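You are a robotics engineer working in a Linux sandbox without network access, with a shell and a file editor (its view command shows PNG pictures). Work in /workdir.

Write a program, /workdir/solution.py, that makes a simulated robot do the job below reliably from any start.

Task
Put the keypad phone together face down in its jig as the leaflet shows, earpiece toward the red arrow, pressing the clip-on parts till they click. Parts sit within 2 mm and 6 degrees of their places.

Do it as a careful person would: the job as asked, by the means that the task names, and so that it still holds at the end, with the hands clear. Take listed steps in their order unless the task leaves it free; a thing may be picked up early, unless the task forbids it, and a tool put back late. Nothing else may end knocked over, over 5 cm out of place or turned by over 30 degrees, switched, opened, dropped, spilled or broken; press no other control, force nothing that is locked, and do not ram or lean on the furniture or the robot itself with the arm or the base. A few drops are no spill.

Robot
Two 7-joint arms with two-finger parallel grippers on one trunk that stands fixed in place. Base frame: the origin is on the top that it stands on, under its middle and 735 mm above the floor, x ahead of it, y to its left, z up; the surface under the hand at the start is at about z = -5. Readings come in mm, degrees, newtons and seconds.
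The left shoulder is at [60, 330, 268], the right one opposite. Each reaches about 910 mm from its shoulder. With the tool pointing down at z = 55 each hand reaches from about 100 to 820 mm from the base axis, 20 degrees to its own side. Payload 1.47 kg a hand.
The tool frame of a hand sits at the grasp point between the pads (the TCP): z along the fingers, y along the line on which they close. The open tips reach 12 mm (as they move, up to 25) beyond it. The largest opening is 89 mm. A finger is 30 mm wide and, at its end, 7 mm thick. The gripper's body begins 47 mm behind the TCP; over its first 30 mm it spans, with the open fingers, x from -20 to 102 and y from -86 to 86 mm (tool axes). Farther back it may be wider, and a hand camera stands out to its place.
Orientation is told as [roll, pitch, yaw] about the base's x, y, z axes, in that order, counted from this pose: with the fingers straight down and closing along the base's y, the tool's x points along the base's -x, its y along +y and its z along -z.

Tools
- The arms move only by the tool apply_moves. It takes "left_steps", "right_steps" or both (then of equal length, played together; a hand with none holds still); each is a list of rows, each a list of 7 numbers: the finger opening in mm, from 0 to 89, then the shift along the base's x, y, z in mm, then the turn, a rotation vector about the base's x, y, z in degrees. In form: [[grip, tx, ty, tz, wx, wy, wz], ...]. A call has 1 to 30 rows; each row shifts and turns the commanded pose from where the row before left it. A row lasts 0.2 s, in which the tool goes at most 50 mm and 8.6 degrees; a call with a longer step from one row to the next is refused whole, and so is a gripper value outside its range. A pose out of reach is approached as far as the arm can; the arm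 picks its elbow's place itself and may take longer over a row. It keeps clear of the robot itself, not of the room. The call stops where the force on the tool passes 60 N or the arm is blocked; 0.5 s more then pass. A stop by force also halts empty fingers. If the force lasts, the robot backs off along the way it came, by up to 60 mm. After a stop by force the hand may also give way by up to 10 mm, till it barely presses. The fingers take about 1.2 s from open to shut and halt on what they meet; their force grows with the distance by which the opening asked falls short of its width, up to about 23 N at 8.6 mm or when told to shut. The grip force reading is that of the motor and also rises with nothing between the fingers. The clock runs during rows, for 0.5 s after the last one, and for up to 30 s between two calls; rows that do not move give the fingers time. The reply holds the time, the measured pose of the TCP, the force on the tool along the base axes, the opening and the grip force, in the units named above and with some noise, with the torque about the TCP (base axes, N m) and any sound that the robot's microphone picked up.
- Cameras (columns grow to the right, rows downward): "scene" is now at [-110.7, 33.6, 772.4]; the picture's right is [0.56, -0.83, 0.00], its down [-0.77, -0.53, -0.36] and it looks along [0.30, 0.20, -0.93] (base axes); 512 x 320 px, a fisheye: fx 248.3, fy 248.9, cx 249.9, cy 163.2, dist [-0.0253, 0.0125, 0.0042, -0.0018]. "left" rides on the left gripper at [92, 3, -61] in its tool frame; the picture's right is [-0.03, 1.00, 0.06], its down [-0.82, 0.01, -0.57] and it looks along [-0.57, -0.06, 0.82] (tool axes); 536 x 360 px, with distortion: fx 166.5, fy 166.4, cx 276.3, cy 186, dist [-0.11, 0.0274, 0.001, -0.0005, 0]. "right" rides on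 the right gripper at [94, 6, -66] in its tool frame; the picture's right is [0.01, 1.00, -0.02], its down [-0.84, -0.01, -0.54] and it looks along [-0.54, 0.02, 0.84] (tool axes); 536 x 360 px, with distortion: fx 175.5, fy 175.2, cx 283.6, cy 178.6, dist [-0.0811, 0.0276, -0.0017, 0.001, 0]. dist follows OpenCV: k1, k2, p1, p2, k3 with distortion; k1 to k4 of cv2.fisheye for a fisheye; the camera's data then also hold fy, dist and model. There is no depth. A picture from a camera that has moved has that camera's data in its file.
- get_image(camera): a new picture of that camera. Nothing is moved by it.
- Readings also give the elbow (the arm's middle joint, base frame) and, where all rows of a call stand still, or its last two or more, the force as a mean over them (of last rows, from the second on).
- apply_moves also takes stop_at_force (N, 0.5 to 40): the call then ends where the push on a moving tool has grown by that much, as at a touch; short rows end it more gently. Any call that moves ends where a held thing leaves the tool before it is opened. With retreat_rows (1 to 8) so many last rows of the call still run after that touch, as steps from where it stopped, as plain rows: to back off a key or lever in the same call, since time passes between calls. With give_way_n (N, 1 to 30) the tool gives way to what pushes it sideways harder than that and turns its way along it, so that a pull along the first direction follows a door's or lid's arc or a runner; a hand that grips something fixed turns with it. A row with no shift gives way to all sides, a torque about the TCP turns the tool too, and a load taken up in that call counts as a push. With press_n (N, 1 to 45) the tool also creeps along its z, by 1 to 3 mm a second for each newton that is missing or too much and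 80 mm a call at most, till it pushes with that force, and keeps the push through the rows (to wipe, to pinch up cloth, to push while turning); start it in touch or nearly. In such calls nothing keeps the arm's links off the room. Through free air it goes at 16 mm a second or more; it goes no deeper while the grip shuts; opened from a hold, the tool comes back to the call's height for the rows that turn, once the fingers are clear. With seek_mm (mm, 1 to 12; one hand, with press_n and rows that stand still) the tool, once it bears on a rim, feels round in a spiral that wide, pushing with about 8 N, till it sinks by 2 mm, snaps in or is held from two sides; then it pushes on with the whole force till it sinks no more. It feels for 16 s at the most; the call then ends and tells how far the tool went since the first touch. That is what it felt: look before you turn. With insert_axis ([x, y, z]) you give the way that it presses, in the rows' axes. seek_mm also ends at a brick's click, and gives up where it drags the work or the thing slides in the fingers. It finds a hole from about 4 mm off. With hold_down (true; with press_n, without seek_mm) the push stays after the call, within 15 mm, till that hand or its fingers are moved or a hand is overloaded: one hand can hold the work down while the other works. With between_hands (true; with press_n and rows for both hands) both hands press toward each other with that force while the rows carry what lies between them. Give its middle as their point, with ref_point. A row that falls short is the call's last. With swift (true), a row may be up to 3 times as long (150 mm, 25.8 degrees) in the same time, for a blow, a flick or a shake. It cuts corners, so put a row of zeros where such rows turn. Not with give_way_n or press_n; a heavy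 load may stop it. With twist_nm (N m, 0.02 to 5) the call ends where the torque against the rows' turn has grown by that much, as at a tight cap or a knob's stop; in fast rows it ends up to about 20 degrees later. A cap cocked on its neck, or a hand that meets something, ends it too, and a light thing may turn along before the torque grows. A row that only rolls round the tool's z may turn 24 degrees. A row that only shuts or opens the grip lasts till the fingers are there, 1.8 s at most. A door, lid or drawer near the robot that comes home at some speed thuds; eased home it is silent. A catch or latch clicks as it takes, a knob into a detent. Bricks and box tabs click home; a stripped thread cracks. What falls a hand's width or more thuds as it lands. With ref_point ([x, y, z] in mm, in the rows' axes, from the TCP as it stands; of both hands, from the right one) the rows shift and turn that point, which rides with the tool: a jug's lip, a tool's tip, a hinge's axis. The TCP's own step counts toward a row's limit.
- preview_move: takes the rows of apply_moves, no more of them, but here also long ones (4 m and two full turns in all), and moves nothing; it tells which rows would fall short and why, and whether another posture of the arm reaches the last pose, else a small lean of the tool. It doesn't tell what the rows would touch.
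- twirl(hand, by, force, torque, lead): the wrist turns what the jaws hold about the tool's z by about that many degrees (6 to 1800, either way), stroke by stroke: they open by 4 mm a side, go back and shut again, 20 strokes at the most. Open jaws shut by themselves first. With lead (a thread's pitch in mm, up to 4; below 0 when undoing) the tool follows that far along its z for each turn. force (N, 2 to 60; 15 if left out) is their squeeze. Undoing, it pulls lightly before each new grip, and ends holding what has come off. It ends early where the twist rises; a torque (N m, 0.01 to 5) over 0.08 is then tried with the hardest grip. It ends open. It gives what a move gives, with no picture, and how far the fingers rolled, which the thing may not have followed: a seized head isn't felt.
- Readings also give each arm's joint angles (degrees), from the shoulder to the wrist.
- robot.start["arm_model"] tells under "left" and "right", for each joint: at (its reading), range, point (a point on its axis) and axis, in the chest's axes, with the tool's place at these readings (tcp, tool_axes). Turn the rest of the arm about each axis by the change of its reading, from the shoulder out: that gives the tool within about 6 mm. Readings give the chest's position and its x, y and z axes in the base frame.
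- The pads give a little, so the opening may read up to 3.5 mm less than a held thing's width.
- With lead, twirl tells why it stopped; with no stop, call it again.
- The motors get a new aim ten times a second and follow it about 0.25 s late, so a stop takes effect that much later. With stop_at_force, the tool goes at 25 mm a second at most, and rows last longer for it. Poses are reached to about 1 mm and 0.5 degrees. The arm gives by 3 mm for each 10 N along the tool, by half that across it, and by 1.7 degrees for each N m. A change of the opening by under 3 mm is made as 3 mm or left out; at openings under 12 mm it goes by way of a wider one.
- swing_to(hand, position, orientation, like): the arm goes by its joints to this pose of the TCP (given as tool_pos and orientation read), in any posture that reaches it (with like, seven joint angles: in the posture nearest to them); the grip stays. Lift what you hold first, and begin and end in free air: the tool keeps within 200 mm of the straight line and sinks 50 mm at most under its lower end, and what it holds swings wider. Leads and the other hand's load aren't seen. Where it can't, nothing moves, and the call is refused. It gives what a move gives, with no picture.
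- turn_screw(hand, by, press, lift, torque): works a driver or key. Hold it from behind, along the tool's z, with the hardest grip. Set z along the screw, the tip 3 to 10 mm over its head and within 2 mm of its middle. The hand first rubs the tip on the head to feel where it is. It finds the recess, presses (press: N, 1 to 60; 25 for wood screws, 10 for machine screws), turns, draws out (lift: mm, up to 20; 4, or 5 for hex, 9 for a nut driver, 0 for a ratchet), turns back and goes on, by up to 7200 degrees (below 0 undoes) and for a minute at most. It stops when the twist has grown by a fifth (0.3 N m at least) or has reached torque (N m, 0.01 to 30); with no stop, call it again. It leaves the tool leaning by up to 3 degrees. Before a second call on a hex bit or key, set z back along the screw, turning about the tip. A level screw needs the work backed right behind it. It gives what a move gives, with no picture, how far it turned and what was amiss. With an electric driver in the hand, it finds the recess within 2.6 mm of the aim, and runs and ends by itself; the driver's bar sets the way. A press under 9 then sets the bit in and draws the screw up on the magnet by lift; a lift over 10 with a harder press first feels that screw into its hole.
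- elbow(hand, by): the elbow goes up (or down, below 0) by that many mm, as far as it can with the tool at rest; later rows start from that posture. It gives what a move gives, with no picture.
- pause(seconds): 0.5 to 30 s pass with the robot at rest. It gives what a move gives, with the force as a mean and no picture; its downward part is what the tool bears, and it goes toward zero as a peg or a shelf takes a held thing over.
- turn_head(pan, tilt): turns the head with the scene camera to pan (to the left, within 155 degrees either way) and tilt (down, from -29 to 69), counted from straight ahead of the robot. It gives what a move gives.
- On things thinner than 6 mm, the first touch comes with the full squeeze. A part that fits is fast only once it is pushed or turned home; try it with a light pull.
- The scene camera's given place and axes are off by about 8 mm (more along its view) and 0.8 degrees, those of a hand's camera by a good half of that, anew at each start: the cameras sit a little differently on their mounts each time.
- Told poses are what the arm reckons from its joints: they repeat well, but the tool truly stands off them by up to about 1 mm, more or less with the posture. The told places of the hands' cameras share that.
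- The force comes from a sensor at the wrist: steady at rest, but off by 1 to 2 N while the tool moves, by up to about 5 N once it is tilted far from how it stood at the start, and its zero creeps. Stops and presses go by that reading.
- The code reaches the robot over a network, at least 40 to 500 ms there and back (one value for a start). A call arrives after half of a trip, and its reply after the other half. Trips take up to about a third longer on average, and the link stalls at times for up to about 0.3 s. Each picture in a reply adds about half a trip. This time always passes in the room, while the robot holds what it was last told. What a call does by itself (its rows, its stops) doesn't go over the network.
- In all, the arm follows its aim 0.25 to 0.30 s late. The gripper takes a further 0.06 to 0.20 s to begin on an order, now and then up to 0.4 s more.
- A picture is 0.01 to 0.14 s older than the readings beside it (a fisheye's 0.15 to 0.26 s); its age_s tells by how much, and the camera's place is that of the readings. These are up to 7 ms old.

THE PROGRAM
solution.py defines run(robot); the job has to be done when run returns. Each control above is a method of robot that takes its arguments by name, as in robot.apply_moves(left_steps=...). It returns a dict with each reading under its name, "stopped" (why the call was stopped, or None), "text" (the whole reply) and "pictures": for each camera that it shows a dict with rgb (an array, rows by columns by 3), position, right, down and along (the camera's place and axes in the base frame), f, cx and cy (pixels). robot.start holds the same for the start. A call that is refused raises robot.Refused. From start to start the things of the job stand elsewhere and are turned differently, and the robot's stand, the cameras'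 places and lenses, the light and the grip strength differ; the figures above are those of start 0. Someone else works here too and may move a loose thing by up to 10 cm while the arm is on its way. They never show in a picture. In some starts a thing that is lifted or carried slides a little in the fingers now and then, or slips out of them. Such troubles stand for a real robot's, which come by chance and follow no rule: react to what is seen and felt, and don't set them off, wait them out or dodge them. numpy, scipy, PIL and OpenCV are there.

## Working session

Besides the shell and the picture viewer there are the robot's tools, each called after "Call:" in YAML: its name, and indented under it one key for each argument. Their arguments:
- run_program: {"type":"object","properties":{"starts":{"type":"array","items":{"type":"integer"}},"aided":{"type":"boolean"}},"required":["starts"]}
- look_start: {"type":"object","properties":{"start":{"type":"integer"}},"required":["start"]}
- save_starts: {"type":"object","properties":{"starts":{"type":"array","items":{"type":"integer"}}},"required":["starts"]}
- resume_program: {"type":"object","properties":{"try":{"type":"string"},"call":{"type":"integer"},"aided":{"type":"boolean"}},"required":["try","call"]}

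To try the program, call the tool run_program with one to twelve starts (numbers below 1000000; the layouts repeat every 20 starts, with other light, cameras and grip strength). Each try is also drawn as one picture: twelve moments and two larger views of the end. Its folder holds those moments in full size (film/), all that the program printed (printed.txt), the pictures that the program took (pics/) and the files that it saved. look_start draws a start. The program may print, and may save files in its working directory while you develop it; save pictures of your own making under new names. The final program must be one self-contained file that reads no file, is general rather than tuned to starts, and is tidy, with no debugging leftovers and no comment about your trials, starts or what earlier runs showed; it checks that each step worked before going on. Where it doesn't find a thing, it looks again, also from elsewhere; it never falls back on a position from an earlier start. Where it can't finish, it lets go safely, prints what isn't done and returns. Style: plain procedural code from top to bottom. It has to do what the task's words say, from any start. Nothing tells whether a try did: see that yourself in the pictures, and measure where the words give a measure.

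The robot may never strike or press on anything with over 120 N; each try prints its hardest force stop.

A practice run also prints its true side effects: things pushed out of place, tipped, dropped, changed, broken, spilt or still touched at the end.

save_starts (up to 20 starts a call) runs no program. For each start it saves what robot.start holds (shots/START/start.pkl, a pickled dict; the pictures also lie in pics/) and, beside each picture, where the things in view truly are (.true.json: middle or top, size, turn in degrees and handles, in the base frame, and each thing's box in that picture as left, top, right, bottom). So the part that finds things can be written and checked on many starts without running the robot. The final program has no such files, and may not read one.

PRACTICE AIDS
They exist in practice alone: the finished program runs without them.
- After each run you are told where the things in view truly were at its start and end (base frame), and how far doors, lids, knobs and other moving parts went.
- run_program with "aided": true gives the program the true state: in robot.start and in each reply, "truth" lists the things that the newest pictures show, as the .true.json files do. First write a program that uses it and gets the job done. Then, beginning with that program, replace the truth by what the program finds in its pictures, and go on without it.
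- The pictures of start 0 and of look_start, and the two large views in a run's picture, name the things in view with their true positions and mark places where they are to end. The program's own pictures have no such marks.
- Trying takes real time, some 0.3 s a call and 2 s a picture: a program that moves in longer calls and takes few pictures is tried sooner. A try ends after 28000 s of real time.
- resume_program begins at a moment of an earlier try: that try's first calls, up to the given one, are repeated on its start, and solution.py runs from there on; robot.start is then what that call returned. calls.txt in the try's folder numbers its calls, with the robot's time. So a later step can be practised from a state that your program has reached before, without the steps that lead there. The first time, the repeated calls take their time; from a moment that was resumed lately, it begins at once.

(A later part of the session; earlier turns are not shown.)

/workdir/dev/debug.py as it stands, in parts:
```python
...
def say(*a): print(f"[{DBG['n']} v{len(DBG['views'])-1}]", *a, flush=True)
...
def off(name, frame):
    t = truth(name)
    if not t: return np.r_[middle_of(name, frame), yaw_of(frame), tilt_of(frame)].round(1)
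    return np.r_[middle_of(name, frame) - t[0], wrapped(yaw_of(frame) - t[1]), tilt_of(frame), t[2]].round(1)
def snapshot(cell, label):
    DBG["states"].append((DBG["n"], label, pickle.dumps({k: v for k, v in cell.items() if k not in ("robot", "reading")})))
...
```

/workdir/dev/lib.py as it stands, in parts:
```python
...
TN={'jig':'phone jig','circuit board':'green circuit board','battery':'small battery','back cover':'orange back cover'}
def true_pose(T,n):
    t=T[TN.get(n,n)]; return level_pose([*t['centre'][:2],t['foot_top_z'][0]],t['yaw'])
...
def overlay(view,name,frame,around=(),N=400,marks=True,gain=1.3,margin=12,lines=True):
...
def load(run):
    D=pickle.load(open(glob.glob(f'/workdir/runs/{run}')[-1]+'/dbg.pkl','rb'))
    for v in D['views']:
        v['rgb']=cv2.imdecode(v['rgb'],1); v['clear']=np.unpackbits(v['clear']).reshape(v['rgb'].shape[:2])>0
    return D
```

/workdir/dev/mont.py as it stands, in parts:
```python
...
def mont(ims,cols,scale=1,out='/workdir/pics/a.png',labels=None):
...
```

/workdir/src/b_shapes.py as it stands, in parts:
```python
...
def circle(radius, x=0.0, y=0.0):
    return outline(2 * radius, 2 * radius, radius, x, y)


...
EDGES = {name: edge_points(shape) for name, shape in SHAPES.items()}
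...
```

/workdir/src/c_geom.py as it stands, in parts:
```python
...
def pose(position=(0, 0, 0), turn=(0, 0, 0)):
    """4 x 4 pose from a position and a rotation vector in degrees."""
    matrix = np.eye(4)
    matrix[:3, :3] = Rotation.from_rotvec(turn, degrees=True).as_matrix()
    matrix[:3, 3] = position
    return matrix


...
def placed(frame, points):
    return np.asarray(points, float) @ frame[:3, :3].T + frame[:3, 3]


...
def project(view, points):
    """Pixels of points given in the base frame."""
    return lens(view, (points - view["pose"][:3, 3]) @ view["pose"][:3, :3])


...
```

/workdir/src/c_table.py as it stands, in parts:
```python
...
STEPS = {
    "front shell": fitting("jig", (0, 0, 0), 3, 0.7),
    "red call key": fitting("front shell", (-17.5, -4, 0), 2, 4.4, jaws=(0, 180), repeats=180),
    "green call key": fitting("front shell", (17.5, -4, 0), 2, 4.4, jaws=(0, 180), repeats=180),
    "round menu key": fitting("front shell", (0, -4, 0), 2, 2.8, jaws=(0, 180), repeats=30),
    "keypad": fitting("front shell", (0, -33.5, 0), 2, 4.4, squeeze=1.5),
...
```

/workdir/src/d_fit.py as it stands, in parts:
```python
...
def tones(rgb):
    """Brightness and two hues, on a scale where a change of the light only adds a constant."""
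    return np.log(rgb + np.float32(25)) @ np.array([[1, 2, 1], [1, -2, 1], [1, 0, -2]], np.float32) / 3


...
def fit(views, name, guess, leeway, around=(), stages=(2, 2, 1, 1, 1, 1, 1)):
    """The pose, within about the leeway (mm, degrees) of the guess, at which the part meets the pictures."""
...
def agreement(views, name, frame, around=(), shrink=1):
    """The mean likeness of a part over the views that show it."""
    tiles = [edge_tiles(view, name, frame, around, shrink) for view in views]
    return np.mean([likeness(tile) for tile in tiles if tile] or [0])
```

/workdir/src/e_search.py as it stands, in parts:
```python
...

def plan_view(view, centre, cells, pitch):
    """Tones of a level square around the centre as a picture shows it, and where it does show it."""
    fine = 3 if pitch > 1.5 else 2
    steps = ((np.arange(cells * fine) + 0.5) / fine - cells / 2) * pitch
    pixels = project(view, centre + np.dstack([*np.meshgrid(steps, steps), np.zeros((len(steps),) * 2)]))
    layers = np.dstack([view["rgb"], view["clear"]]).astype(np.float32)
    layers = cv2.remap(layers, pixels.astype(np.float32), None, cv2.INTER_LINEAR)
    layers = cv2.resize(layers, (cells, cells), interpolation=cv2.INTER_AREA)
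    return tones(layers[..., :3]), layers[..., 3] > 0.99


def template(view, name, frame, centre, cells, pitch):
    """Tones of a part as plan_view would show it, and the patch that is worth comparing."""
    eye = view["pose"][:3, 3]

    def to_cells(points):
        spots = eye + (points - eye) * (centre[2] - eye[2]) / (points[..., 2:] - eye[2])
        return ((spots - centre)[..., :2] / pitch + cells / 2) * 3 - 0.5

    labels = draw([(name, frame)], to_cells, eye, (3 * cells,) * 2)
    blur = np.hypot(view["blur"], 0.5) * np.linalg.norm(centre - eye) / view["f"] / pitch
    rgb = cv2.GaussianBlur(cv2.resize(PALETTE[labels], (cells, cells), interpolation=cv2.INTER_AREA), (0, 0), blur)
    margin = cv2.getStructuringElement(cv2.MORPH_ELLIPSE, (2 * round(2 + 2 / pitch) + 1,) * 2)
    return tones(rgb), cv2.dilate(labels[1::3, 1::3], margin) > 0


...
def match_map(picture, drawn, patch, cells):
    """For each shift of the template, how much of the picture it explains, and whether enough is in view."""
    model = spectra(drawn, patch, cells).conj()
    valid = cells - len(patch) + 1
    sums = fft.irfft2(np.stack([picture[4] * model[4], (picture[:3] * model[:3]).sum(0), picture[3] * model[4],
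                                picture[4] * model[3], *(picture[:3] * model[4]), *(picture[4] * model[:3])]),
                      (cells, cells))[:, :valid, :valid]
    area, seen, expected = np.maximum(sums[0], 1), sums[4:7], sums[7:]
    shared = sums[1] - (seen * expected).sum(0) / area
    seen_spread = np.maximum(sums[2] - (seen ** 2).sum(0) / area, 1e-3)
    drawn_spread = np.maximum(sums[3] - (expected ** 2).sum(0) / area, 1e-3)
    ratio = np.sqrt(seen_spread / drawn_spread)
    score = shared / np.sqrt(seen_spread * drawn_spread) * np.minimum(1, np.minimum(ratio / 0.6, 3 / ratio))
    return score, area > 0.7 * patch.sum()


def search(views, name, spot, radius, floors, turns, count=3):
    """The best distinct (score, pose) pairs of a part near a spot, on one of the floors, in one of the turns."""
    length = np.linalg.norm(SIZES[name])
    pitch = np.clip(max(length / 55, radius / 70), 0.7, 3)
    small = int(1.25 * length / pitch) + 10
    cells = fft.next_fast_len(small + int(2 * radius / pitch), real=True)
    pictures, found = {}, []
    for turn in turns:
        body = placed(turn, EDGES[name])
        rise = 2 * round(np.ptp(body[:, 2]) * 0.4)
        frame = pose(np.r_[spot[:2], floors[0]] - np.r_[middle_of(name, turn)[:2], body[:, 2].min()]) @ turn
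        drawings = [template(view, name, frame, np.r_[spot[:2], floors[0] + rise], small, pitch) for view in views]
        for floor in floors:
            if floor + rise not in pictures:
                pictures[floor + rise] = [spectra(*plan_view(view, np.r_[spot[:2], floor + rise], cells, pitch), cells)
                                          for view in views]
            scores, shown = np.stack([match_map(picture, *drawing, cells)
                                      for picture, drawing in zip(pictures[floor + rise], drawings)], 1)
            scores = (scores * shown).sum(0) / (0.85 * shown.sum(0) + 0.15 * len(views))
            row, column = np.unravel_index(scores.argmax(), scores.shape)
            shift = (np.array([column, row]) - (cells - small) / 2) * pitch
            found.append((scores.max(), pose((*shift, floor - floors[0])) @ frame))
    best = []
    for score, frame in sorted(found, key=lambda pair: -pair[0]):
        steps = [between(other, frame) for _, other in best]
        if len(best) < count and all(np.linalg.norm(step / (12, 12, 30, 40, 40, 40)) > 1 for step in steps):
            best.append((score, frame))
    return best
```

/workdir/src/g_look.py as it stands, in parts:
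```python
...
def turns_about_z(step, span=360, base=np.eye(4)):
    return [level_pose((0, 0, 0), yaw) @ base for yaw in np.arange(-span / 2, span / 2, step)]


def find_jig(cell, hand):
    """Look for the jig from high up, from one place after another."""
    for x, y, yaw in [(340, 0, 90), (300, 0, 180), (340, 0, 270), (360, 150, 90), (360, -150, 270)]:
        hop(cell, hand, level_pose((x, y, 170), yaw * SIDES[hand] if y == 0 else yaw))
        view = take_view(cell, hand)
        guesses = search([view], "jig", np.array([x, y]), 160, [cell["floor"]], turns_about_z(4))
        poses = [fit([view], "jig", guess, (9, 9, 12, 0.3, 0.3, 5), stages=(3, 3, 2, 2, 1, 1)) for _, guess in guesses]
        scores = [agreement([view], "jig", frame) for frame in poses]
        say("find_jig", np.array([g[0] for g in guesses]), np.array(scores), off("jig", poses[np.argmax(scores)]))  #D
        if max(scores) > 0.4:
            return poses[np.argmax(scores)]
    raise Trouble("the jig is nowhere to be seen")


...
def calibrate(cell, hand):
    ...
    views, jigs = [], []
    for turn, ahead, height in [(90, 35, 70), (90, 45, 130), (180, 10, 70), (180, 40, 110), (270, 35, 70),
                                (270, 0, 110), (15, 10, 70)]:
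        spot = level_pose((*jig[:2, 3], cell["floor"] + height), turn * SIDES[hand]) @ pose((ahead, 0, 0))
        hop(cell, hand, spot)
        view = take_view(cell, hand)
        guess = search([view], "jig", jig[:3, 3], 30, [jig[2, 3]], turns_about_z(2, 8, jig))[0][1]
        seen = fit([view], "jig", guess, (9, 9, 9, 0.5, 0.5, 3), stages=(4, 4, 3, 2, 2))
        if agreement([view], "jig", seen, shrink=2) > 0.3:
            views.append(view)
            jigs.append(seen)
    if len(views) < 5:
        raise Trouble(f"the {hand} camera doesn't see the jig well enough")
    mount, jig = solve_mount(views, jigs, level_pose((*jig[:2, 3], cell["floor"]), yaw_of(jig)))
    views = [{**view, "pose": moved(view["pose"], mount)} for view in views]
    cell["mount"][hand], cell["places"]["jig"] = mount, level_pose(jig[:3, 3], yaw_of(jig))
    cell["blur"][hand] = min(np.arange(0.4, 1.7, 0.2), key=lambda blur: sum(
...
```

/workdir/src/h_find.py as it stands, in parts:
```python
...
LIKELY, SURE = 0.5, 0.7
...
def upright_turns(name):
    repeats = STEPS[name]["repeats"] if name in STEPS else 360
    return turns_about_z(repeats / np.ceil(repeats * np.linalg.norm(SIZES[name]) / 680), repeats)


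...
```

```bash
cd /workdir && cat dev/debug.py dev/lib.py dev/res.py build.sh p.sh; ls runs/012_start21 runs/012_start21/film
```

```text
import pickle, time, traceback, os
np.set_printoptions(precision=2, suppress=True, linewidth=200)
DBG = {"views": [], "tag": "", "truth": {}, "log": [], "n": 0, "states": []}
TN = {'jig': 'phone jig', 'circuit board': 'green circuit board', 'battery': 'small battery', 'back cover': 'orange back cover'}
def say(*a): print(f"[{DBG['n']} v{len(DBG['views'])-1}]", *a, flush=True)
def tag(t): DBG["tag"] = t
def keep(view):
    v = dict(view, tag=DBG["tag"], truth=dict(DBG["truth"]), call=DBG["n"]); v["rgb"] = cv2.imencode(".png", v["rgb"])[1]; v["clear"] = np.packbits(v["clear"])
    DBG["views"].append(v)
def truth(name):
    t = DBG["truth"].get(TN.get(name, name))
    return t and (t["centre"], t["yaw"], t["tilt"], t["foot_top_z"])
def off(name, frame):
    t = truth(name)
    if not t: return np.r_[middle_of(name, frame), yaw_of(frame), tilt_of(frame)].round(1)
    return np.r_[middle_of(name, frame) - t[0], wrapped(yaw_of(frame) - t[1]), tilt_of(frame), t[2]].round(1)
def snapshot(cell, label):
    DBG["states"].append((DBG["n"], label, pickle.dumps({k: v for k, v in cell.items() if k not in ("robot", "reading")})))
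class Spy:
    def __init__(s, robot): s.r = robot; s.start = robot.start; s.Refused = robot.Refused; s.note("start", {}, robot.start)
    def note(s, name, kw, r):
        for t in r.get("truth") or []: DBG["truth"][t["name"]] = t
        DBG["log"].append((DBG["n"], name, kw, {k: v for k, v in r.items() if k not in ("pictures", "truth", "arm_model")}))
        for l in r["text"].split("\n"):
            if "sound" in l or "click" in l or "thud" in l: say("SOUND", l[:150])
        return r
    def __getattr__(s, name):
        def call(**kw):
            DBG["n"] += 1
            return s.note(name, kw, getattr(s.r, name)(**kw))
        return call
_run = run
def run(robot):
    t = time.time()
    try: _run(Spy(robot))
    except Exception: traceback.print_exc(); print(traceback.format_exc()[-900:])
    pickle.dump(DBG, open("dbg.pkl", "wb"))
    print(" " * 3000 + f"real {time.time()-t:.0f} cpu {time.process_time():.0f} views {len(DBG['views'])}")
RESUME = None
def resume(cell):
    if RESUME: cell.update(pickle.loads(RESUME[1])); DBG["n"] = RESUME[0]
    return bool(RESUME)
import sys,glob,pickle,time,json,os
os.environ.setdefault('OMP_NUM_THREADS','1'); os.environ.setdefault('OPENBLAS_NUM_THREADS','1')
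sys.path.insert(0,'/workdir/dev')
for _f in sorted(glob.glob('/workdir/src/*.py')): exec(compile(open(_f).read(),_f,'exec'))
from mont import mont
import geo
cv2.setNumThreads(1)
np.set_printoptions(precision=2,suppress=True,linewidth=170)
TN={'jig':'phone jig','circuit board':'green circuit board','battery':'small battery','back cover':'orange back cover'}
def true_pose(T,n):
    t=T[TN.get(n,n)]; return level_pose([*t['centre'][:2],t['foot_top_z'][0]],t['yaw'])
def mkview(p,blur=0.7):
    v={k:p[k] for k in('rgb','f','fy','cx','cy','dist','model')}; P=np.eye(4); P[:3,:3]=geo.camR(p); P[:3,3]=p['position']
    v['pose']=P; v['blur']=blur; v['clear']=np.ones(p['rgb'].shape[:2],bool); return v
def overlay(view,name,frame,around=(),N=400,marks=True,gain=1.3,margin=12,lines=True):
    px=project(view,placed(frame,EDGES[name]))
    px=np.clip(px,0,[536,360]); lo=px.min(0)-margin; hi=px.max(0)+margin; k=N/(hi-lo).max(); lo=(lo+hi)/2-N/k/2
    im=cv2.warpAffine(view['rgb'],np.array([[k,0,-k*lo[0]],[0,k,-k*lo[1]]]),(N,N),flags=cv2.INTER_CUBIC)
    cl=cv2.warpAffine(view['clear'].astype(np.uint8),np.array([[k,0,-k*lo[0]],[0,k,-k*lo[1]]]),(N,N))
    im=np.clip(im*gain,0,255).astype(np.uint8); im[cl==0]=im[cl==0]*0.8+np.array([0,0,50])
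    if lines:
        lab=draw([*around,(name,frame)],lambda p:(project(view,p)-lo)*k,view['pose'][:3,3],np.array([N,N]))
        e=(lab!=np.roll(lab,1,0))|(lab!=np.roll(lab,1,1)); o=cv2.dilate((lab>=OWN).astype(np.uint8),np.ones((3,3)))>0
        im[e&o]=im[e&o]*0.4+np.array([0,150,150]); im[e&~o]=im[e&~o]*0.6+np.array([90,0,90])
    m=edge_marks(view,name,frame,around) if marks and lines else None
    if m:
        a=project(view,placed(frame,m['points']))
        for p,q,w in zip(a,m['pixels'],m['weights']):
            s=np.linalg.norm(w[1])
            if s>2: cv2.line(im,tuple(((p-lo)*k).astype(int)),tuple(((p-lo)*k+(q-p)*25).astype(int)),(255,0,0) if s>5 else (255,255,0),1)
    return np.ascontiguousarray(im[::-1,::-1])
exec(compile(open('/workdir/dev/debug.py').read(),'debug','exec'))
def load(run):
    D=pickle.load(open(glob.glob(f'/workdir/runs/{run}')[-1]+'/dbg.pkl','rb'))
    for v in D['views']:
        v['rgb']=cv2.imdecode(v['rgb'],1); v['clear']=np.unpackbits(v['clear']).reshape(v['rgb'].shape[:2])>0
    return D
# res.py RUN label [extra.py] -> builds solution.py that resumes at the snapshot; prints the call number
import sys,pickle,glob,os
d=glob.glob('/workdir/runs/'+sys.argv[1])[-1]; S=[s for s in pickle.load(open(d+'/dbg.pkl','rb'))['states'] if s[1].startswith(sys.argv[2]) or str(s[0])==sys.argv[2]][0]
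open('/tmp/res.py','w').write(f'RESUME = ({S[0]}, {S[2]!r})\n'+(open(sys.argv[3]).read() if len(sys.argv)>3 else ''))
os.system('/workdir/build.sh dev /tmp/res.py'); print(os.path.basename(d),'call',S[0])
#!/bin/bash
# build.sh dev | final
cd /workdir
if [ "$1" = final ]; then cat src/*.py | grep -v '#D$' > solution.py; else cat src/*.py dev/debug.py $2 > solution.py; fi
python3 -m py_compile solution.py && wc -l solution.py; rm -rf __pycache__
#!/bin/bash
cat /workdir/runs/$1/printed.txt | sed 's/  */ /g; s/\[ /[/g; s/ \]/]/g; s/, /,/g; s/\([ \[-]\)0\./\1./g' | cut -c1-${2:-220}
runs/012_start21:
calls.txt
dbg.pkl
film
film.png
pics
printed.txt
solution.py

runs/012_start21/film:
00_0s.png
01_17s.png
02_33s.png
03_53s.png
04_70s.png
05_92s.png
06_152s.png
07_183s.png
08_217s.png
09_257s.png
10_303s.png
11_340s.png
```

```bash
cd /workdir && cat dev/mont.py && python3 -c "
exec(open('dev/lib.py').read())
D=load('012_start20')
for i,v in enumerate(D['views']):
    t=v['truth'].get('phone jig'); print(i,v['tag'],v['call'],t and (t['centre'],t['yaw']))
    if i>20: break
mont([D['views'][i]['rgb'] for i in (0,2,6,11,13,18)],3)
"
```

```text
import pickle,sys,cv2,numpy as np
def mont(ims,cols,scale=1,out='/workdir/pics/a.png',labels=None):
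    ims=[cv2.resize(i,None,fx=scale,fy=scale,interpolation=cv2.INTER_CUBIC) if scale!=1 else i.copy() for i in ims]
    ims=[np.dstack([i]*3) if i.ndim==2 else i for i in ims]
    H=max(i.shape[0] for i in ims);W=max(i.shape[1] for i in ims)
    rows=-(-len(ims)//cols); M=np.zeros((rows*H,cols*W,3),np.uint8)
    for k,i in enumerate(ims):
        i=np.ascontiguousarray(np.clip(i,0,255).astype(np.uint8))
        if labels is not None: cv2.putText(i,str(labels[k]),(3,14),0,0.45,(255,255,0),1)
        M[k//cols*H:k//cols*H+i.shape[0],k%cols*W:k%cols*W+i.shape[1]]=i
    cv2.imwrite(out,M[...,::-1])
if __name__=='__main__':
    S=pickle.load(open(sys.argv[1]+'/shots.pkl','rb'))
    idx=eval(sys.argv[2])
    mont([S[i]['pic']['rgb'][::-1,::-1] for i in idx],int(sys.argv[3]),float(sys.argv[4]),labels=[f"{i} {S[i]['tag']}" for i in idx],out=sys.argv[5] if len(sys.argv)>5 else '/workdir/pics/a.png')
0 cal 4 ([314.0, 25.0, 13.0], -97.0)
1 cal 13 ([314.0, 25.0, 13.0], -97.0)
2 cal 15 ([314.0, 25.0, 13.0], -97.0)
3 cal 17 ([314.0, 25.0, 13.0], -97.0)
4 cal 19 ([314.0, 25.0, 13.0], -97.0)
5 cal 21 ([314.0, 25.0, 13.0], -97.0)
6 cal 23 ([314.0, 25.0, 13.0], -97.0)
7 cal 26 ([314.0, 25.0, 13.0], -97.0)
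8 out 28 ([314.0, 25.0, 13.0], -97.0)
9 out 30 ([314.0, 25.0, 13.0], -97.0)
10 out 32 ([314.0, 25.0, 13.0], -97.0)
11 cal 36 ([314.0, 25.0, 13.0], -97.0)
12 cal 45 ([314.0, 25.0, 13.0], -97.0)
13 cal 47 ([314.0, 25.0, 13.0], -97.0)
14 cal 49 ([314.0, 25.0, 13.0], -97.0)
15 cal 51 ([314.0, 25.0, 13.0], -97.0)
16 cal 53 ([314.0, 25.0, 13.0], -97.0)
17 cal 55 ([314.0, 25.0, 13.0], -97.0)
18 cal 58 ([314.0, 25.0, 13.0], -97.0)
19 out 60 ([314.0, 25.0, 13.0], -97.0)
20 out 62 ([314.0, 25.0, 13.0], -97.0)
21 out 64 ([314.0, 25.0, 13.0], -97.0)
```

View /workdir/pics/a.png

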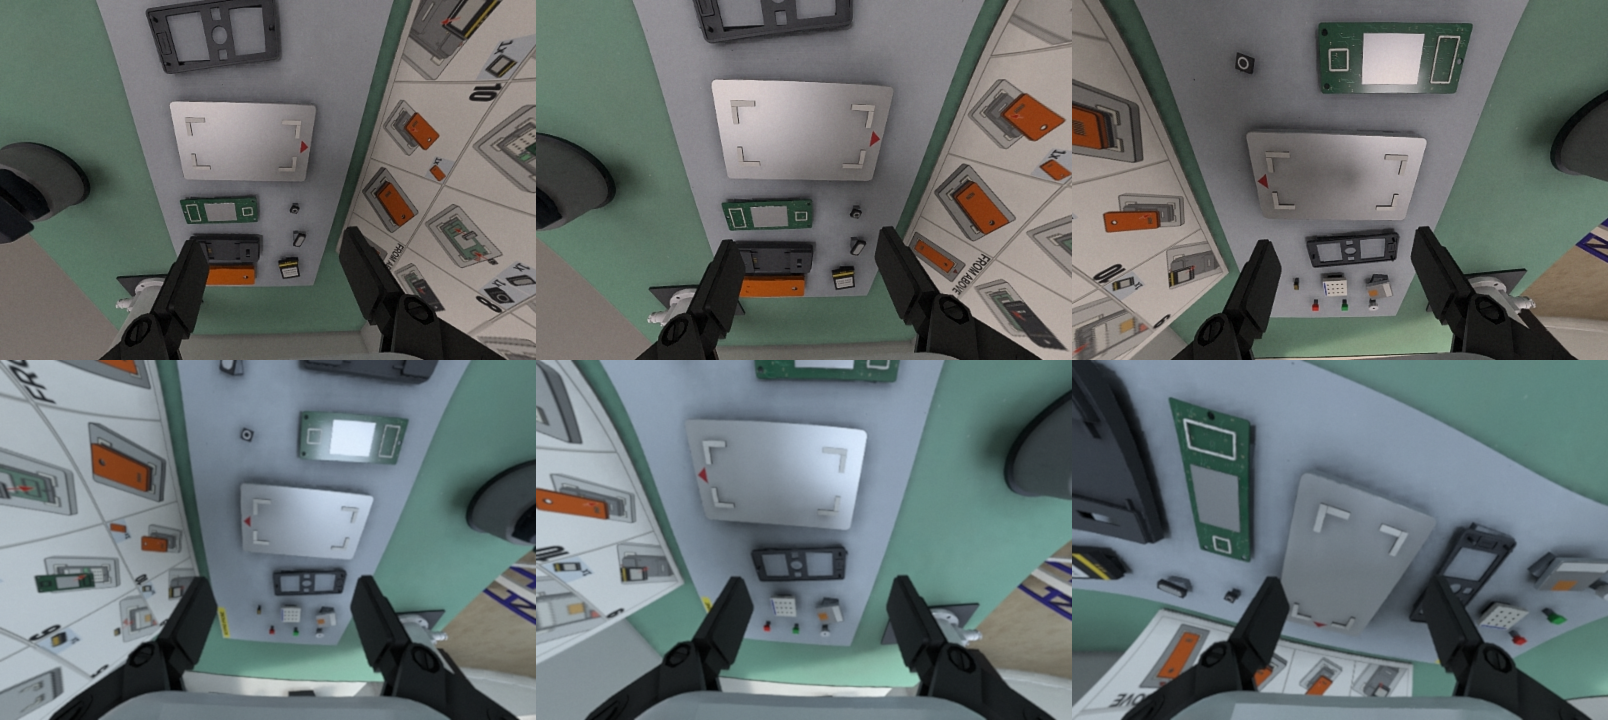

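```bash
cd /workdir && python3 -c "
exec(open('dev/lib.py').read())
import collections
S=collections.defaultdict(collections.Counter)
for f in glob.glob('shots/*/pics/*.true.json'):
    for t in json.load(open(f)) if isinstance(json.load(open(f)),list) else json.load(open(f)).get('things',[]):
        S[t['name']][str(t.get('size'))]+=1
for n in S: print(n,S[n].most_common(4))
D=load('012_start20')
v=D['views'][11]; print(v['truth']['phone jig'])
g=search([v],'jig',np.array([340,0]),160,[3.6],turns_about_z(4),6)
for s,F in g: print(round(s,2),off('jig',F))
T=true_pose(v['truth'],'jig')
F=fit([v],'jig',T,(9,9,12,.3,.3,5),stages=(3,3,2,2,1,1)); print(off('jig',F),agreement([v],'jig',F))
ims=[overlay(v,'jig',T,marks=False,margin=40),overlay(v,'jig',F,margin=40),overlay(v,'jig',g[0][1],marks=False,margin=40)]
for i in (1,2,3,4,5,6,7):
    v=D['views'][i]; g=search([v],'jig',T[:3,3],30,[T[2,3]],turns_about_z(2,8,T)); F=fit([v],'jig',g[0][1],(9,9,9,.5,.5,3),stages=(4,4,3,2,2)); print(i,round(g[0][0],2),off('jig',g[0][1]),off('jig',F),agreement([v],'jig',F,shrink=2))
    if i in(1,3,5): ims.append(overlay(v,'jig',F,margin=40))
mont(ims,3)
"
```

```text
front shell [('[56.0, 126.0, 11.0]', 180)]
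display [('[46.0, 40.0, 8.0]', 180)]
keypad [('[46.0, 38.0, 8.0]', 180)]
round menu key [('[19.0, 19.0, 8.0]', 180)]
green call key [('[13.0, 12.0, 8.0]', 180)]
red call key [('[13.0, 12.0, 8.0]', 180)]
earpiece [('[16.0, 7.0, 6.0]', 177)]
green circuit board [('[50.0, 120.0, 4.0]', 180)]
camera [('[12.0, 12.0, 6.0]', 180)]
ringer speaker [('[30.0, 14.0, 6.0]', 180)]
rear frame [('[56.0, 126.0, 14.0]', 180)]
small battery [('[38.0, 58.0, 6.0]', 180)]
orange back cover [('[56.0, 126.0, 8.0]', 180)]
keypad phone leaflet [('[410.0, 188.0, 259.0]', 18), ('[393.0, 180.0, 248.0]', 18), ('[394.0, 181.0, 249.0]', 9), ('[398.0, 183.0, 252.0]', 9)]
phone jig [('[104.0, 172.0, 19.0]', 180)]
keypad phone parts board [('[700.0, 300.0, 23.0]', 180)]
{'name': 'phone jig', 'centre': [314.0, 25.0, 13.0], 'size': [104.0, 172.0, 19.0], 'yaw': -97.0, 'tilt': 0, 'foot_top_z': [3.0, 22.0]}
0.69 [269.5  28.5  13.1 -96.    0. ]
0.68 [269.5  28.5  13.1  84.    0. ]
0.46 [ 413.5  106.5   13.1 -180.     0. ]
0.45 [269.5  13.5  13.1 -76.    0. ]
0.44 [413.5 106.5  13.1  -0.    0. ]
0.44 [266.5  13.5  13.1 104.    0. ]
[314.6  23.9  11.6 -97.1   0.3] 0.9479322
1 0.42 [273.5  59.5  12.5 -95.    0. ] [274.6  60.3  18.1 -95.3   1.3] 0.30043665
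2 0.6 [309.5  26.5  12.5 -97.    0. ] [310.9  25.7  13.9 -96.6   0.7] 0.9300162
3 0.4 [273.5  32.5  12.5 -95.    0. ] [276.8  31.7  12.7 -96.    1.1] 0.3133438
4 0.44 [312.5  29.5  12.5 -97.    0. ] [314.5  28.3  14.7 -96.7   0.6] 0.9490625
5 0.43 [273.5  29.5  12.5 -95.    0. ] [275.5  29.8  15.  -96.8   0.4] 0.47275984
6 0.51 [273.5  32.5  12.5 -97.    0. ] [275.   29.2  17.  -96.7   0.4] 0.53686994
7 0.37 [273.5  56.5  12.5 -95.    0. ] [275.4  56.9   7.6 -93.2   0.5] 0.18852343
```

View /workdir/pics/a.png

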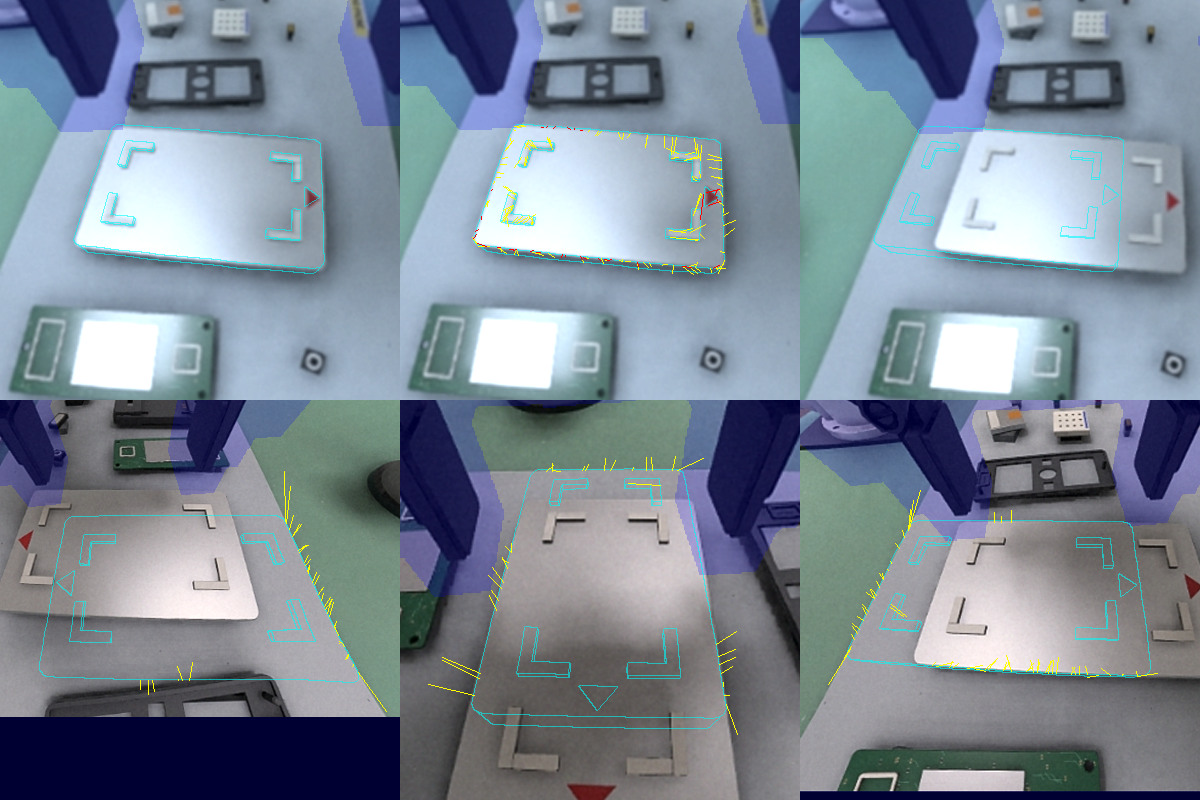

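```bash
cd /workdir && cp src/e_search.py /tmp/e_search_old.py && python3 - <<'EOF'
s=open('src/e_search.py').read()
s=s.replace('''def plan_view(view, centre, cells, pitch):
    """Tones of a level square around the centre as a picture shows it, and where it does show it."""''','''def edges_of(rgb):
    """The slopes of the tones, evened out so that faint edges count nearly as much as strong ones."""
    smooth = cv2.GaussianBlur(tones(rgb), (0, 0), SMOOTH)
    slopes = np.dstack(np.gradient(smooth, axis=(0, 1)))
    return slopes / ((slopes ** 2).sum(2, keepdims=True) + FAINT ** 2) ** POWER


SMOOTH, FAINT, POWER = 0.8, 0.03, 0.35


def plan_view(view, centre, cells, pitch):
    """Edges in a level square around the centre as a picture shows it, and where it does show it."""''')
s=s.replace("return tones(layers[..., :3]), layers[..., 3] > 0.99","return edges_of(layers[..., :3]), cv2.erode(layers[..., 3], np.ones((5, 5))) > 0.99")
s=s.replace('"""Tones of a part as plan_view','"""Edges of a part as plan_view')
s=s.replace("return tones(rgb), cv2.dilate","return edges_of(rgb), cv2.dilate")
a=s.index("    sums = fft.irfft2"); b=s.index("def search")
s=s[:a]+'''    area, shared, seen, expected = fft.irfft2(
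        np.stack([picture[-1] * model[-1], (picture[:-2] * model[:-2]).sum(0), picture[-2] * model[-1],
                  picture[-1] * model[-2]]), (cells, cells))[:, :valid, :valid]
    return shared / np.sqrt(np.maximum(np.maximum(seen, 0.5 * expected) * expected, 1e-6)), area > 0.7 * patch.sum()


'''+s[b:]
open('src/e_search.py','w').write(s)
EOF
cat > dev/t4.py <<'EOF'
# search benchmark: for each view & thing in good view: score at truth vs best elsewhere
exec(open('/workdir/dev/lib.py').read())
if 'old' in sys.argv: exec(open('/tmp/e_search_old.py').read())
for a in sys.argv[2:]:
    if '=' in a: exec(a)
import collections
R=collections.defaultdict(list); t0=time.time()
for run in sys.argv[1].split(','):
  for d in sorted(glob.glob('/workdir/runs/'+run)):
    D=load(os.path.basename(d))
    for i,v in enumerate(D['views']):
        if v['tag'] not in('cal','out') or (v['tag']=='cal' and i%2): continue
        for n in (['jig'] if v['tag']=='cal' else STEPS):
            if TN.get(n,n) not in v['truth']: continue
            T=true_pose(v['truth'],n); px=project(v,placed(T,EDGES[n])).round().astype(int)
            ok=(px>=0).all(1)&(px<v['clear'].shape[::-1]).all(1)
            if ok.mean()<.95 or v['clear'][px[ok,1],px[ok,0]].mean()<.95: continue
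            eye,along=v['pose'][:3,3],v['pose'][:3,2]; spot=eye+along*.7*(T[2,3]-eye[2])/along[2]
            if np.abs(T[:2,3]-spot[:2]).max()>130: continue
            g=search([v],n,spot,150,[T[2,3]],upright_turns(n),6)
            rep=STEPS[n]['repeats'] if n in STEPS else 360
            good=[np.linalg.norm(F[:2,3]-T[:2,3])<(12 if n=='jig' else 6) for s,F in g]
            a=max([s for (s,F),k in zip(g,good) if k] or [0]); b=max([s for (s,F),k in zip(g,good) if not k] or [0])
            R[n].append((a,b))
for n,r in R.items():
    r=np.array(r); print(f'{n[:12]:12} n {len(r)} top {np.mean(r[:,0]>r[:,1]):.2f} miss {np.mean(r[:,0]==0):.2f} true {np.percentile(r[:,0],[10,50])} false {np.percentile(r[:,1],[50,90])}')
r=np.concatenate(list(R.values())); print('ALL',np.mean(r[:,0]>r[:,1]),'time',time.time()-t0)
EOF
(python3 dev/t4.py '012_*' old > /tmp/o1 &  python3 dev/t4.py '012_*' > /tmp/o2; wait; cat /tmp/o1 /tmp/o2)
```

```text
jig          n 12 top 0.25 miss 0.67 true [0. 0.] false [0.53 0.62]
circuit boar n 5 top 0.60 miss 0.20 true [0.25 0.66] false [0.45 0.59]
camera       n 6 top 0.67 miss 0.33 true [0.   0.62] false [0.   0.59]
rear frame   n 6 top 0.67 miss 0.33 true [0.   0.61] false [0.54 0.62]
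ringer speak n 6 top 0.83 miss 0.17 true [0.3  0.61] false [0.47 0.56]
battery      n 3 top 1.00 miss 0.00 true [0.82 0.88] false [0.56 0.63]
back cover   n 3 top 0.67 miss 0.33 true [0.16 0.8 ] false [0.36 0.68]
front shell  n 6 top 0.83 miss 0.17 true [0.32 0.71] false [0.34 0.73]
keypad       n 8 top 0.62 miss 0.25 true [0.   0.69] false [0.59 0.73]
display      n 6 top 0.50 miss 0.17 true [0.3  0.64] false [0.68 0.78]
earpiece     n 8 top 0.62 miss 0.38 true [0.   0.64] false [0.54 0.65]
red call key n 6 top 0.67 miss 0.33 true [0.   0.85] false [0.   0.86]
green call k n 6 top 0.83 miss 0.17 true [0.39 0.87] false [0.   0.39]
round menu k n 6 top 0.33 miss 0.67 true [0. 0.] false [0.43 0.55]
ALL 0.6091954022988506 time 21.680290699005127
jig          n 12 top 0.75 miss 0.17 true [0.04 0.61] false [0.44 0.5 ]
circuit boar n 5 top 0.60 miss 0.20 true [0.22 0.67] false [0.42 0.55]
camera       n 6 top 0.67 miss 0.33 true [0.   0.75] false [0.   0.75]
rear frame   n 6 top 0.50 miss 0.33 true [0.   0.56] false [0.48 0.57]
ringer speak n 6 top 0.83 miss 0.17 true [0.4 0.8] false [0.61 0.7 ]
battery      n 3 top 1.00 miss 0.00 true [0.84 0.86] false [0.68 0.68]
back cover   n 3 top 0.67 miss 0.33 true [0.16 0.82] false [0.36 0.64]
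front shell  n 6 top 0.67 miss 0.33 true [0.   0.68] false [0.64 0.84]
keypad       n 8 top 0.62 miss 0.25 true [0.   0.74] false [0.66 0.77]
display      n 6 top 0.50 miss 0.17 true [0.23 0.68] false [0.64 0.74]
earpiece     n 8 top 0.62 miss 0.38 true [0.   0.73] false [0.63 0.75]
red call key n 6 top 0.67 miss 0.33 true [0.   0.88] false [0.  0.9]
green call k n 6 top 0.83 miss 0.17 true [0.42 0.87] false [0.   0.43]
round menu k n 6 top 0.50 miss 0.50 true [0.   0.26] false [0.25 0.68]
ALL 0.6666666666666666 time 20.304767608642578
```

```bash
cd /workdir && python3 - <<'EOF'
s=open('src/e_search.py').read()
s=s.replace('''            row, column = np.unravel_index(scores.argmax(), scores.shape)
            shift = (np.array([column, row]) - (cells - small) / 2) * pitch
            found.append((scores.max(), pose((*shift, floor - floors[0])) @ frame))
''','''            for _ in range(count):
                _, score, _, peak = cv2.minMaxLoc(scores)
                found.append((score, pose((*np.subtract(peak, (cells - small) / 2) * pitch, floor - floors[0])) @ frame))
                cv2.circle(scores, peak, int(12 / pitch), 0, -1)
''')
open('src/e_search.py','w').write(s)
s=open('src/g_look.py').read()
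s=s.replace('turns_about_z(4))\n','turns_about_z(3), 6)\n').replace('max(scores) > 0.4','max(scores) > SURE').replace('shrink=2) > 0.3','shrink=2) > SURE')
s=s.replace('''        if agreement([view], "jig", seen, shrink=2)''','''        say("   cal", round(agreement([view], "jig", seen, shrink=2), 2), off("jig", guess)) if agreement([view], "jig", seen, shrink=2) < 0.8 else 0  #D
        if agreement([view], "jig", seen, shrink=2)''')
open('src/g_look.py','w').write(s)
EOF
cat > /tmp/x.py <<'EOF'
def assemble(cell): snapshot(cell, "front shell")
EOF
./build.sh dev /tmp/x.py; python3 dev/t4.py '012_start21,011*' | tail -20
```

```text
1056 solution.py
jig          n 22 top 0.73 miss 0.09 true [0.39 0.62] false [0.48 0.56]
circuit boar n 6 top 1.00 miss 0.00 true [0.64 0.81] false [0.48 0.5 ]
ringer speak n 9 top 1.00 miss 0.00 true [0.79 0.81] false [0.56 0.65]
camera       n 8 top 1.00 miss 0.00 true [0.75 0.78] false [0.6  0.63]
rear frame   n 6 top 1.00 miss 0.00 true [0.69 0.77] false [0.54 0.56]
battery      n 5 top 1.00 miss 0.00 true [0.84 0.87] false [0.67 0.71]
back cover   n 4 top 1.00 miss 0.00 true [0.82 0.83] false [0.53 0.55]
front shell  n 8 top 0.75 miss 0.12 true [0.31 0.71] false [0.72 0.77]
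keypad       n 11 top 1.00 miss 0.00 true [0.72 0.76] false [0.6  0.66]
earpiece     n 11 top 1.00 miss 0.00 true [0.72 0.76] false [0.61 0.66]
red call key n 8 top 1.00 miss 0.00 true [0.86 0.9 ] false [0.69 0.74]
green call k n 8 top 1.00 miss 0.00 true [0.84 0.87] false [0.51 0.53]
round menu k n 8 top 0.75 miss 0.00 true [0.49 0.54] false [0.49 0.52]
display      n 7 top 1.00 miss 0.00 true [0.73 0.81] false [0.61 0.64]
ALL 0.9173553719008265 time 30.544485092163086
```

Call:
run_program:
  starts: [20,22,23,24,25,26,27,36,38,29]
  aided: true

```text
start 20: the program ran to its end; ended at 107 s after 64 calls; force stops 0; side effects: none; picture: runs/013_start20/film.png
truly, at the start (base frame, mm): front shell middle [300.0, 143.0, 17.0], turned 91.0 degrees; display middle [258.0, 249.0, 15.0], turned 103.0 degrees; keypad middle [333.0, 228.0, 15.0], turned -92.0 degrees; round menu key middle [267.0, 308.0, 15.0], turned -97.0 degrees; green call key middle [322.0, 301.0, 15.0], turned -97.0 degrees; red call key middle [376.0, 295.0, 15.0], turned -97.0 degrees; earpiece middle [398.0, 221.0, 14.0], turned -97.0 degrees; green circuit board middle [258.0, -82.0, 13.0], turned -94.0 degrees; camera middle [378.0, -90.0, 14.0], turned 65.0 degrees; ringer speaker middle [387.0, -163.0, 14.0], turned 68.0 degrees; rear frame middle [250.0, -169.0, 18.0], turned 83.0 degrees; small battery middle [368.0, -246.0, 15.0], turned 7.0 degrees; orange back cover middle [231.0, -251.0, 16.0], turned -96.0 degrees; keypad phone leaflet middle [584.0, -23.0, 128.0], turned -96.0 degrees; phone jig middle [314.0, 25.0, 13.0], turned -97.0 degrees; keypad phone parts board middle [319.0, 25.0, 7.0], turned -97.0 degrees
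truly, at the end (base frame, mm): front shell middle [300.0, 143.0, 17.0], turned 91.0 degrees; display middle [258.0, 249.0, 15.0], turned 103.0 degrees; keypad middle [333.0, 228.0, 15.0], turned -92.0 degrees; round menu key middle [267.0, 308.0, 15.0], turned -97.0 degrees; green call key middle [322.0, 301.0, 15.0], turned -97.0 degrees; red call key middle [376.0, 295.0, 15.0], turned -97.0 degrees; earpiece middle [398.0, 221.0, 14.0], turned -97.0 degrees; green circuit board middle [258.0, -82.0, 13.0], turned -94.0 degrees; camera middle [378.0, -90.0, 14.0], turned 65.0 degrees; ringer speaker middle [387.0, -163.0, 14.0], turned 68.0 degrees; rear frame middle [250.0, -169.0, 18.0], turned 83.0 degrees; small battery middle [368.0, -246.0, 15.0], turned 7.0 degrees; orange back cover middle [231.0, -251.0, 16.0], turned -96.0 degrees; phone jig middle [314.0, 25.0, 13.0], turned -97.0 degrees; keypad phone parts board middle [319.0, 25.0, 7.0], turned -97.0 degrees; keypad phone leaflet middle [584.0, -23.0, 128.0], turned -96.0 degrees
                                                                                                                                                                                                                                                                                                                                                                                                                                                                                                                                                                                                                                                                                                                                                                                                                                                                                                                                                                                                                                                                                                                                                                                                                                                                                                                                                                                     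                                                                                                                                                                                                                                                                                                                                                                                                                                                                                                                                                                                                                                                                                                                                                                                                                                                                                                                                                                                                                                                                                                                                                                                      real 180 cpu 30 views 22

start 22: the program ran to its end; ended at 162 s after 77 calls; force stops 0; side effects: none; picture: runs/013_start22/film.png
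truly, at the start (base frame, mm): front shell middle [280.0, 120.0, 13.0], turned 98.0 degrees; display middle [234.0, 200.0, 12.0], turned 90.0 degrees; keypad middle [298.0, 221.0, 12.0], turned -79.0 degrees; round menu key middle [216.0, 284.0, 12.0], turned -84.0 degrees; green call key middle [271.0, 290.0, 12.0], turned -84.0 degrees; red call key middle [325.0, 296.0, 12.0], turned -84.0 degrees; earpiece middle [362.0, 226.0, 11.0], turned 114.0 degrees; green circuit board middle [296.0, -98.0, 10.0], turned -102.0 degrees; camera middle [414.0, -78.0, 11.0], turned 107.0 degrees; ringer speaker middle [434.0, -145.0, 11.0], turned -76.0 degrees; rear frame middle [318.0, -185.0, 14.0], turned 102.0 degrees; small battery middle [443.0, -235.0, 11.0], turned -167.0 degrees; orange back cover middle [317.0, -272.0, 12.0], turned 96.0 degrees; keypad phone leaflet middle [598.0, 69.0, 121.0], turned -84.0 degrees; phone jig middle [325.0, 19.0, 9.0], turned -84.0 degrees; keypad phone parts board middle [330.0, 20.0, 3.0], turned -84.0 degrees
truly, at the end (base frame, mm): front shell middle [280.0, 120.0, 13.0], turned 98.0 degrees; display middle [234.0, 200.0, 12.0], turned 90.0 degrees; keypad middle [298.0, 221.0, 12.0], turned -79.0 degrees; round menu key middle [216.0, 284.0, 12.0], turned -84.0 degrees; green call key middle [271.0, 290.0, 12.0], turned -84.0 degrees; red call key middle [325.0, 296.0, 12.0], turned -84.0 degrees; earpiece middle [362.0, 226.0, 11.0], turned 114.0 degrees; green circuit board middle [296.0, -98.0, 10.0], turned -102.0 degrees; camera middle [414.0, -78.0, 11.0], turned 107.0 degrees; ringer speaker middle [434.0, -145.0, 11.0], turned -76.0 degrees; rear frame middle [318.0, -185.0, 14.0], turned 102.0 degrees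; small battery middle [443.0, -235.0, 11.0], turned -167.0 degrees; orange back cover middle [317.0, -272.0, 12.0], turned 96.0 degrees; phone jig middle [325.0, 19.0, 9.0], turned -84.0 degrees; keypad phone parts board middle [330.0, 20.0, 3.0], turned -84.0 degrees; keypad phone leaflet middle [598.0, 69.0, 121.0], turned -84.0 degrees
                                                                                                                                                                                                                                                                                                                                                                                                                                                                                                                                                                                                                                                                                                                                                                                                                                                                                                                                                                                                                                                                                                                                                                                                                                                                                                                                                                                                                                                                                                                                                                                                                                                                                                                                                                                                                                                                                                                                                                                                                                                                                                                                          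                                                                                                                                                                                                                                                                                                                                                                                                                                 real 207 cpu 30 views 28

start 23: the program ran to its end; ended at 173 s after 78 calls; force stops 0; side effects: none; picture: runs/013_start23/film.png
truly, at the start (base frame, mm): front shell middle [316.0, 119.0, 18.0], turned 91.0 degrees; display middle [285.0, 223.0, 16.0], turned -102.0 degrees; keypad middle [360.0, 214.0, 16.0], turned -91.0 degrees; round menu key middle [293.0, 293.0, 16.0], turned -96.0 degrees; green call key middle [348.0, 287.0, 16.0], turned -96.0 degrees; red call key middle [402.0, 281.0, 16.0], turned -96.0 degrees; earpiece middle [426.0, 209.0, 15.0], turned -120.0 degrees; green circuit board middle [295.0, -95.0, 14.0], turned 77.0 degrees; camera middle [410.0, -102.0, 15.0], turned -96.0 degrees; ringer speaker middle [408.0, -175.0, 15.0], turned 119.0 degrees; rear frame middle [280.0, -183.0, 18.0], turned 84.0 degrees; small battery middle [399.0, -258.0, 15.0], turned -9.0 degrees; orange back cover middle [270.0, -271.0, 16.0], turned 84.0 degrees; keypad phone leaflet middle [614.0, -19.0, 120.0], turned -96.0 degrees; phone jig middle [342.0, 11.0, 13.0], turned -96.0 degrees; keypad phone parts board middle [347.0, 10.0, 7.0], turned -96.0 degrees
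truly, at the end (base frame, mm): front shell middle [316.0, 119.0, 18.0], turned 91.0 degrees; display middle [285.0, 223.0, 16.0], turned -102.0 degrees; keypad middle [360.0, 214.0, 16.0], turned -91.0 degrees; round menu key middle [293.0, 293.0, 16.0], turned -96.0 degrees; green call key middle [348.0, 287.0, 16.0], turned -96.0 degrees; red call key middle [402.0, 281.0, 16.0], turned -96.0 degrees; earpiece middle [426.0, 209.0, 15.0], turned -120.0 degrees; green circuit board middle [295.0, -95.0, 14.0], turned 77.0 degrees; camera middle [410.0, -102.0, 15.0], turned -96.0 degrees; ringer speaker middle [408.0, -175.0, 15.0], turned 119.0 degrees; rear frame middle [280.0, -183.0, 18.0], turned 84.0 degrees; small battery middle [399.0, -258.0, 15.0], turned -9.0 degrees; orange back cover middle [270.0, -271.0, 16.0], turned 84.0 degrees; phone jig middle [342.0, 11.0, 13.0], turned -96.0 degrees; keypad phone parts board middle [347.0, 10.0, 7.0], turned -96.0 degrees; keypad phone leaflet middle [614.0, -19.0, 120.0], turned -96.0 degrees
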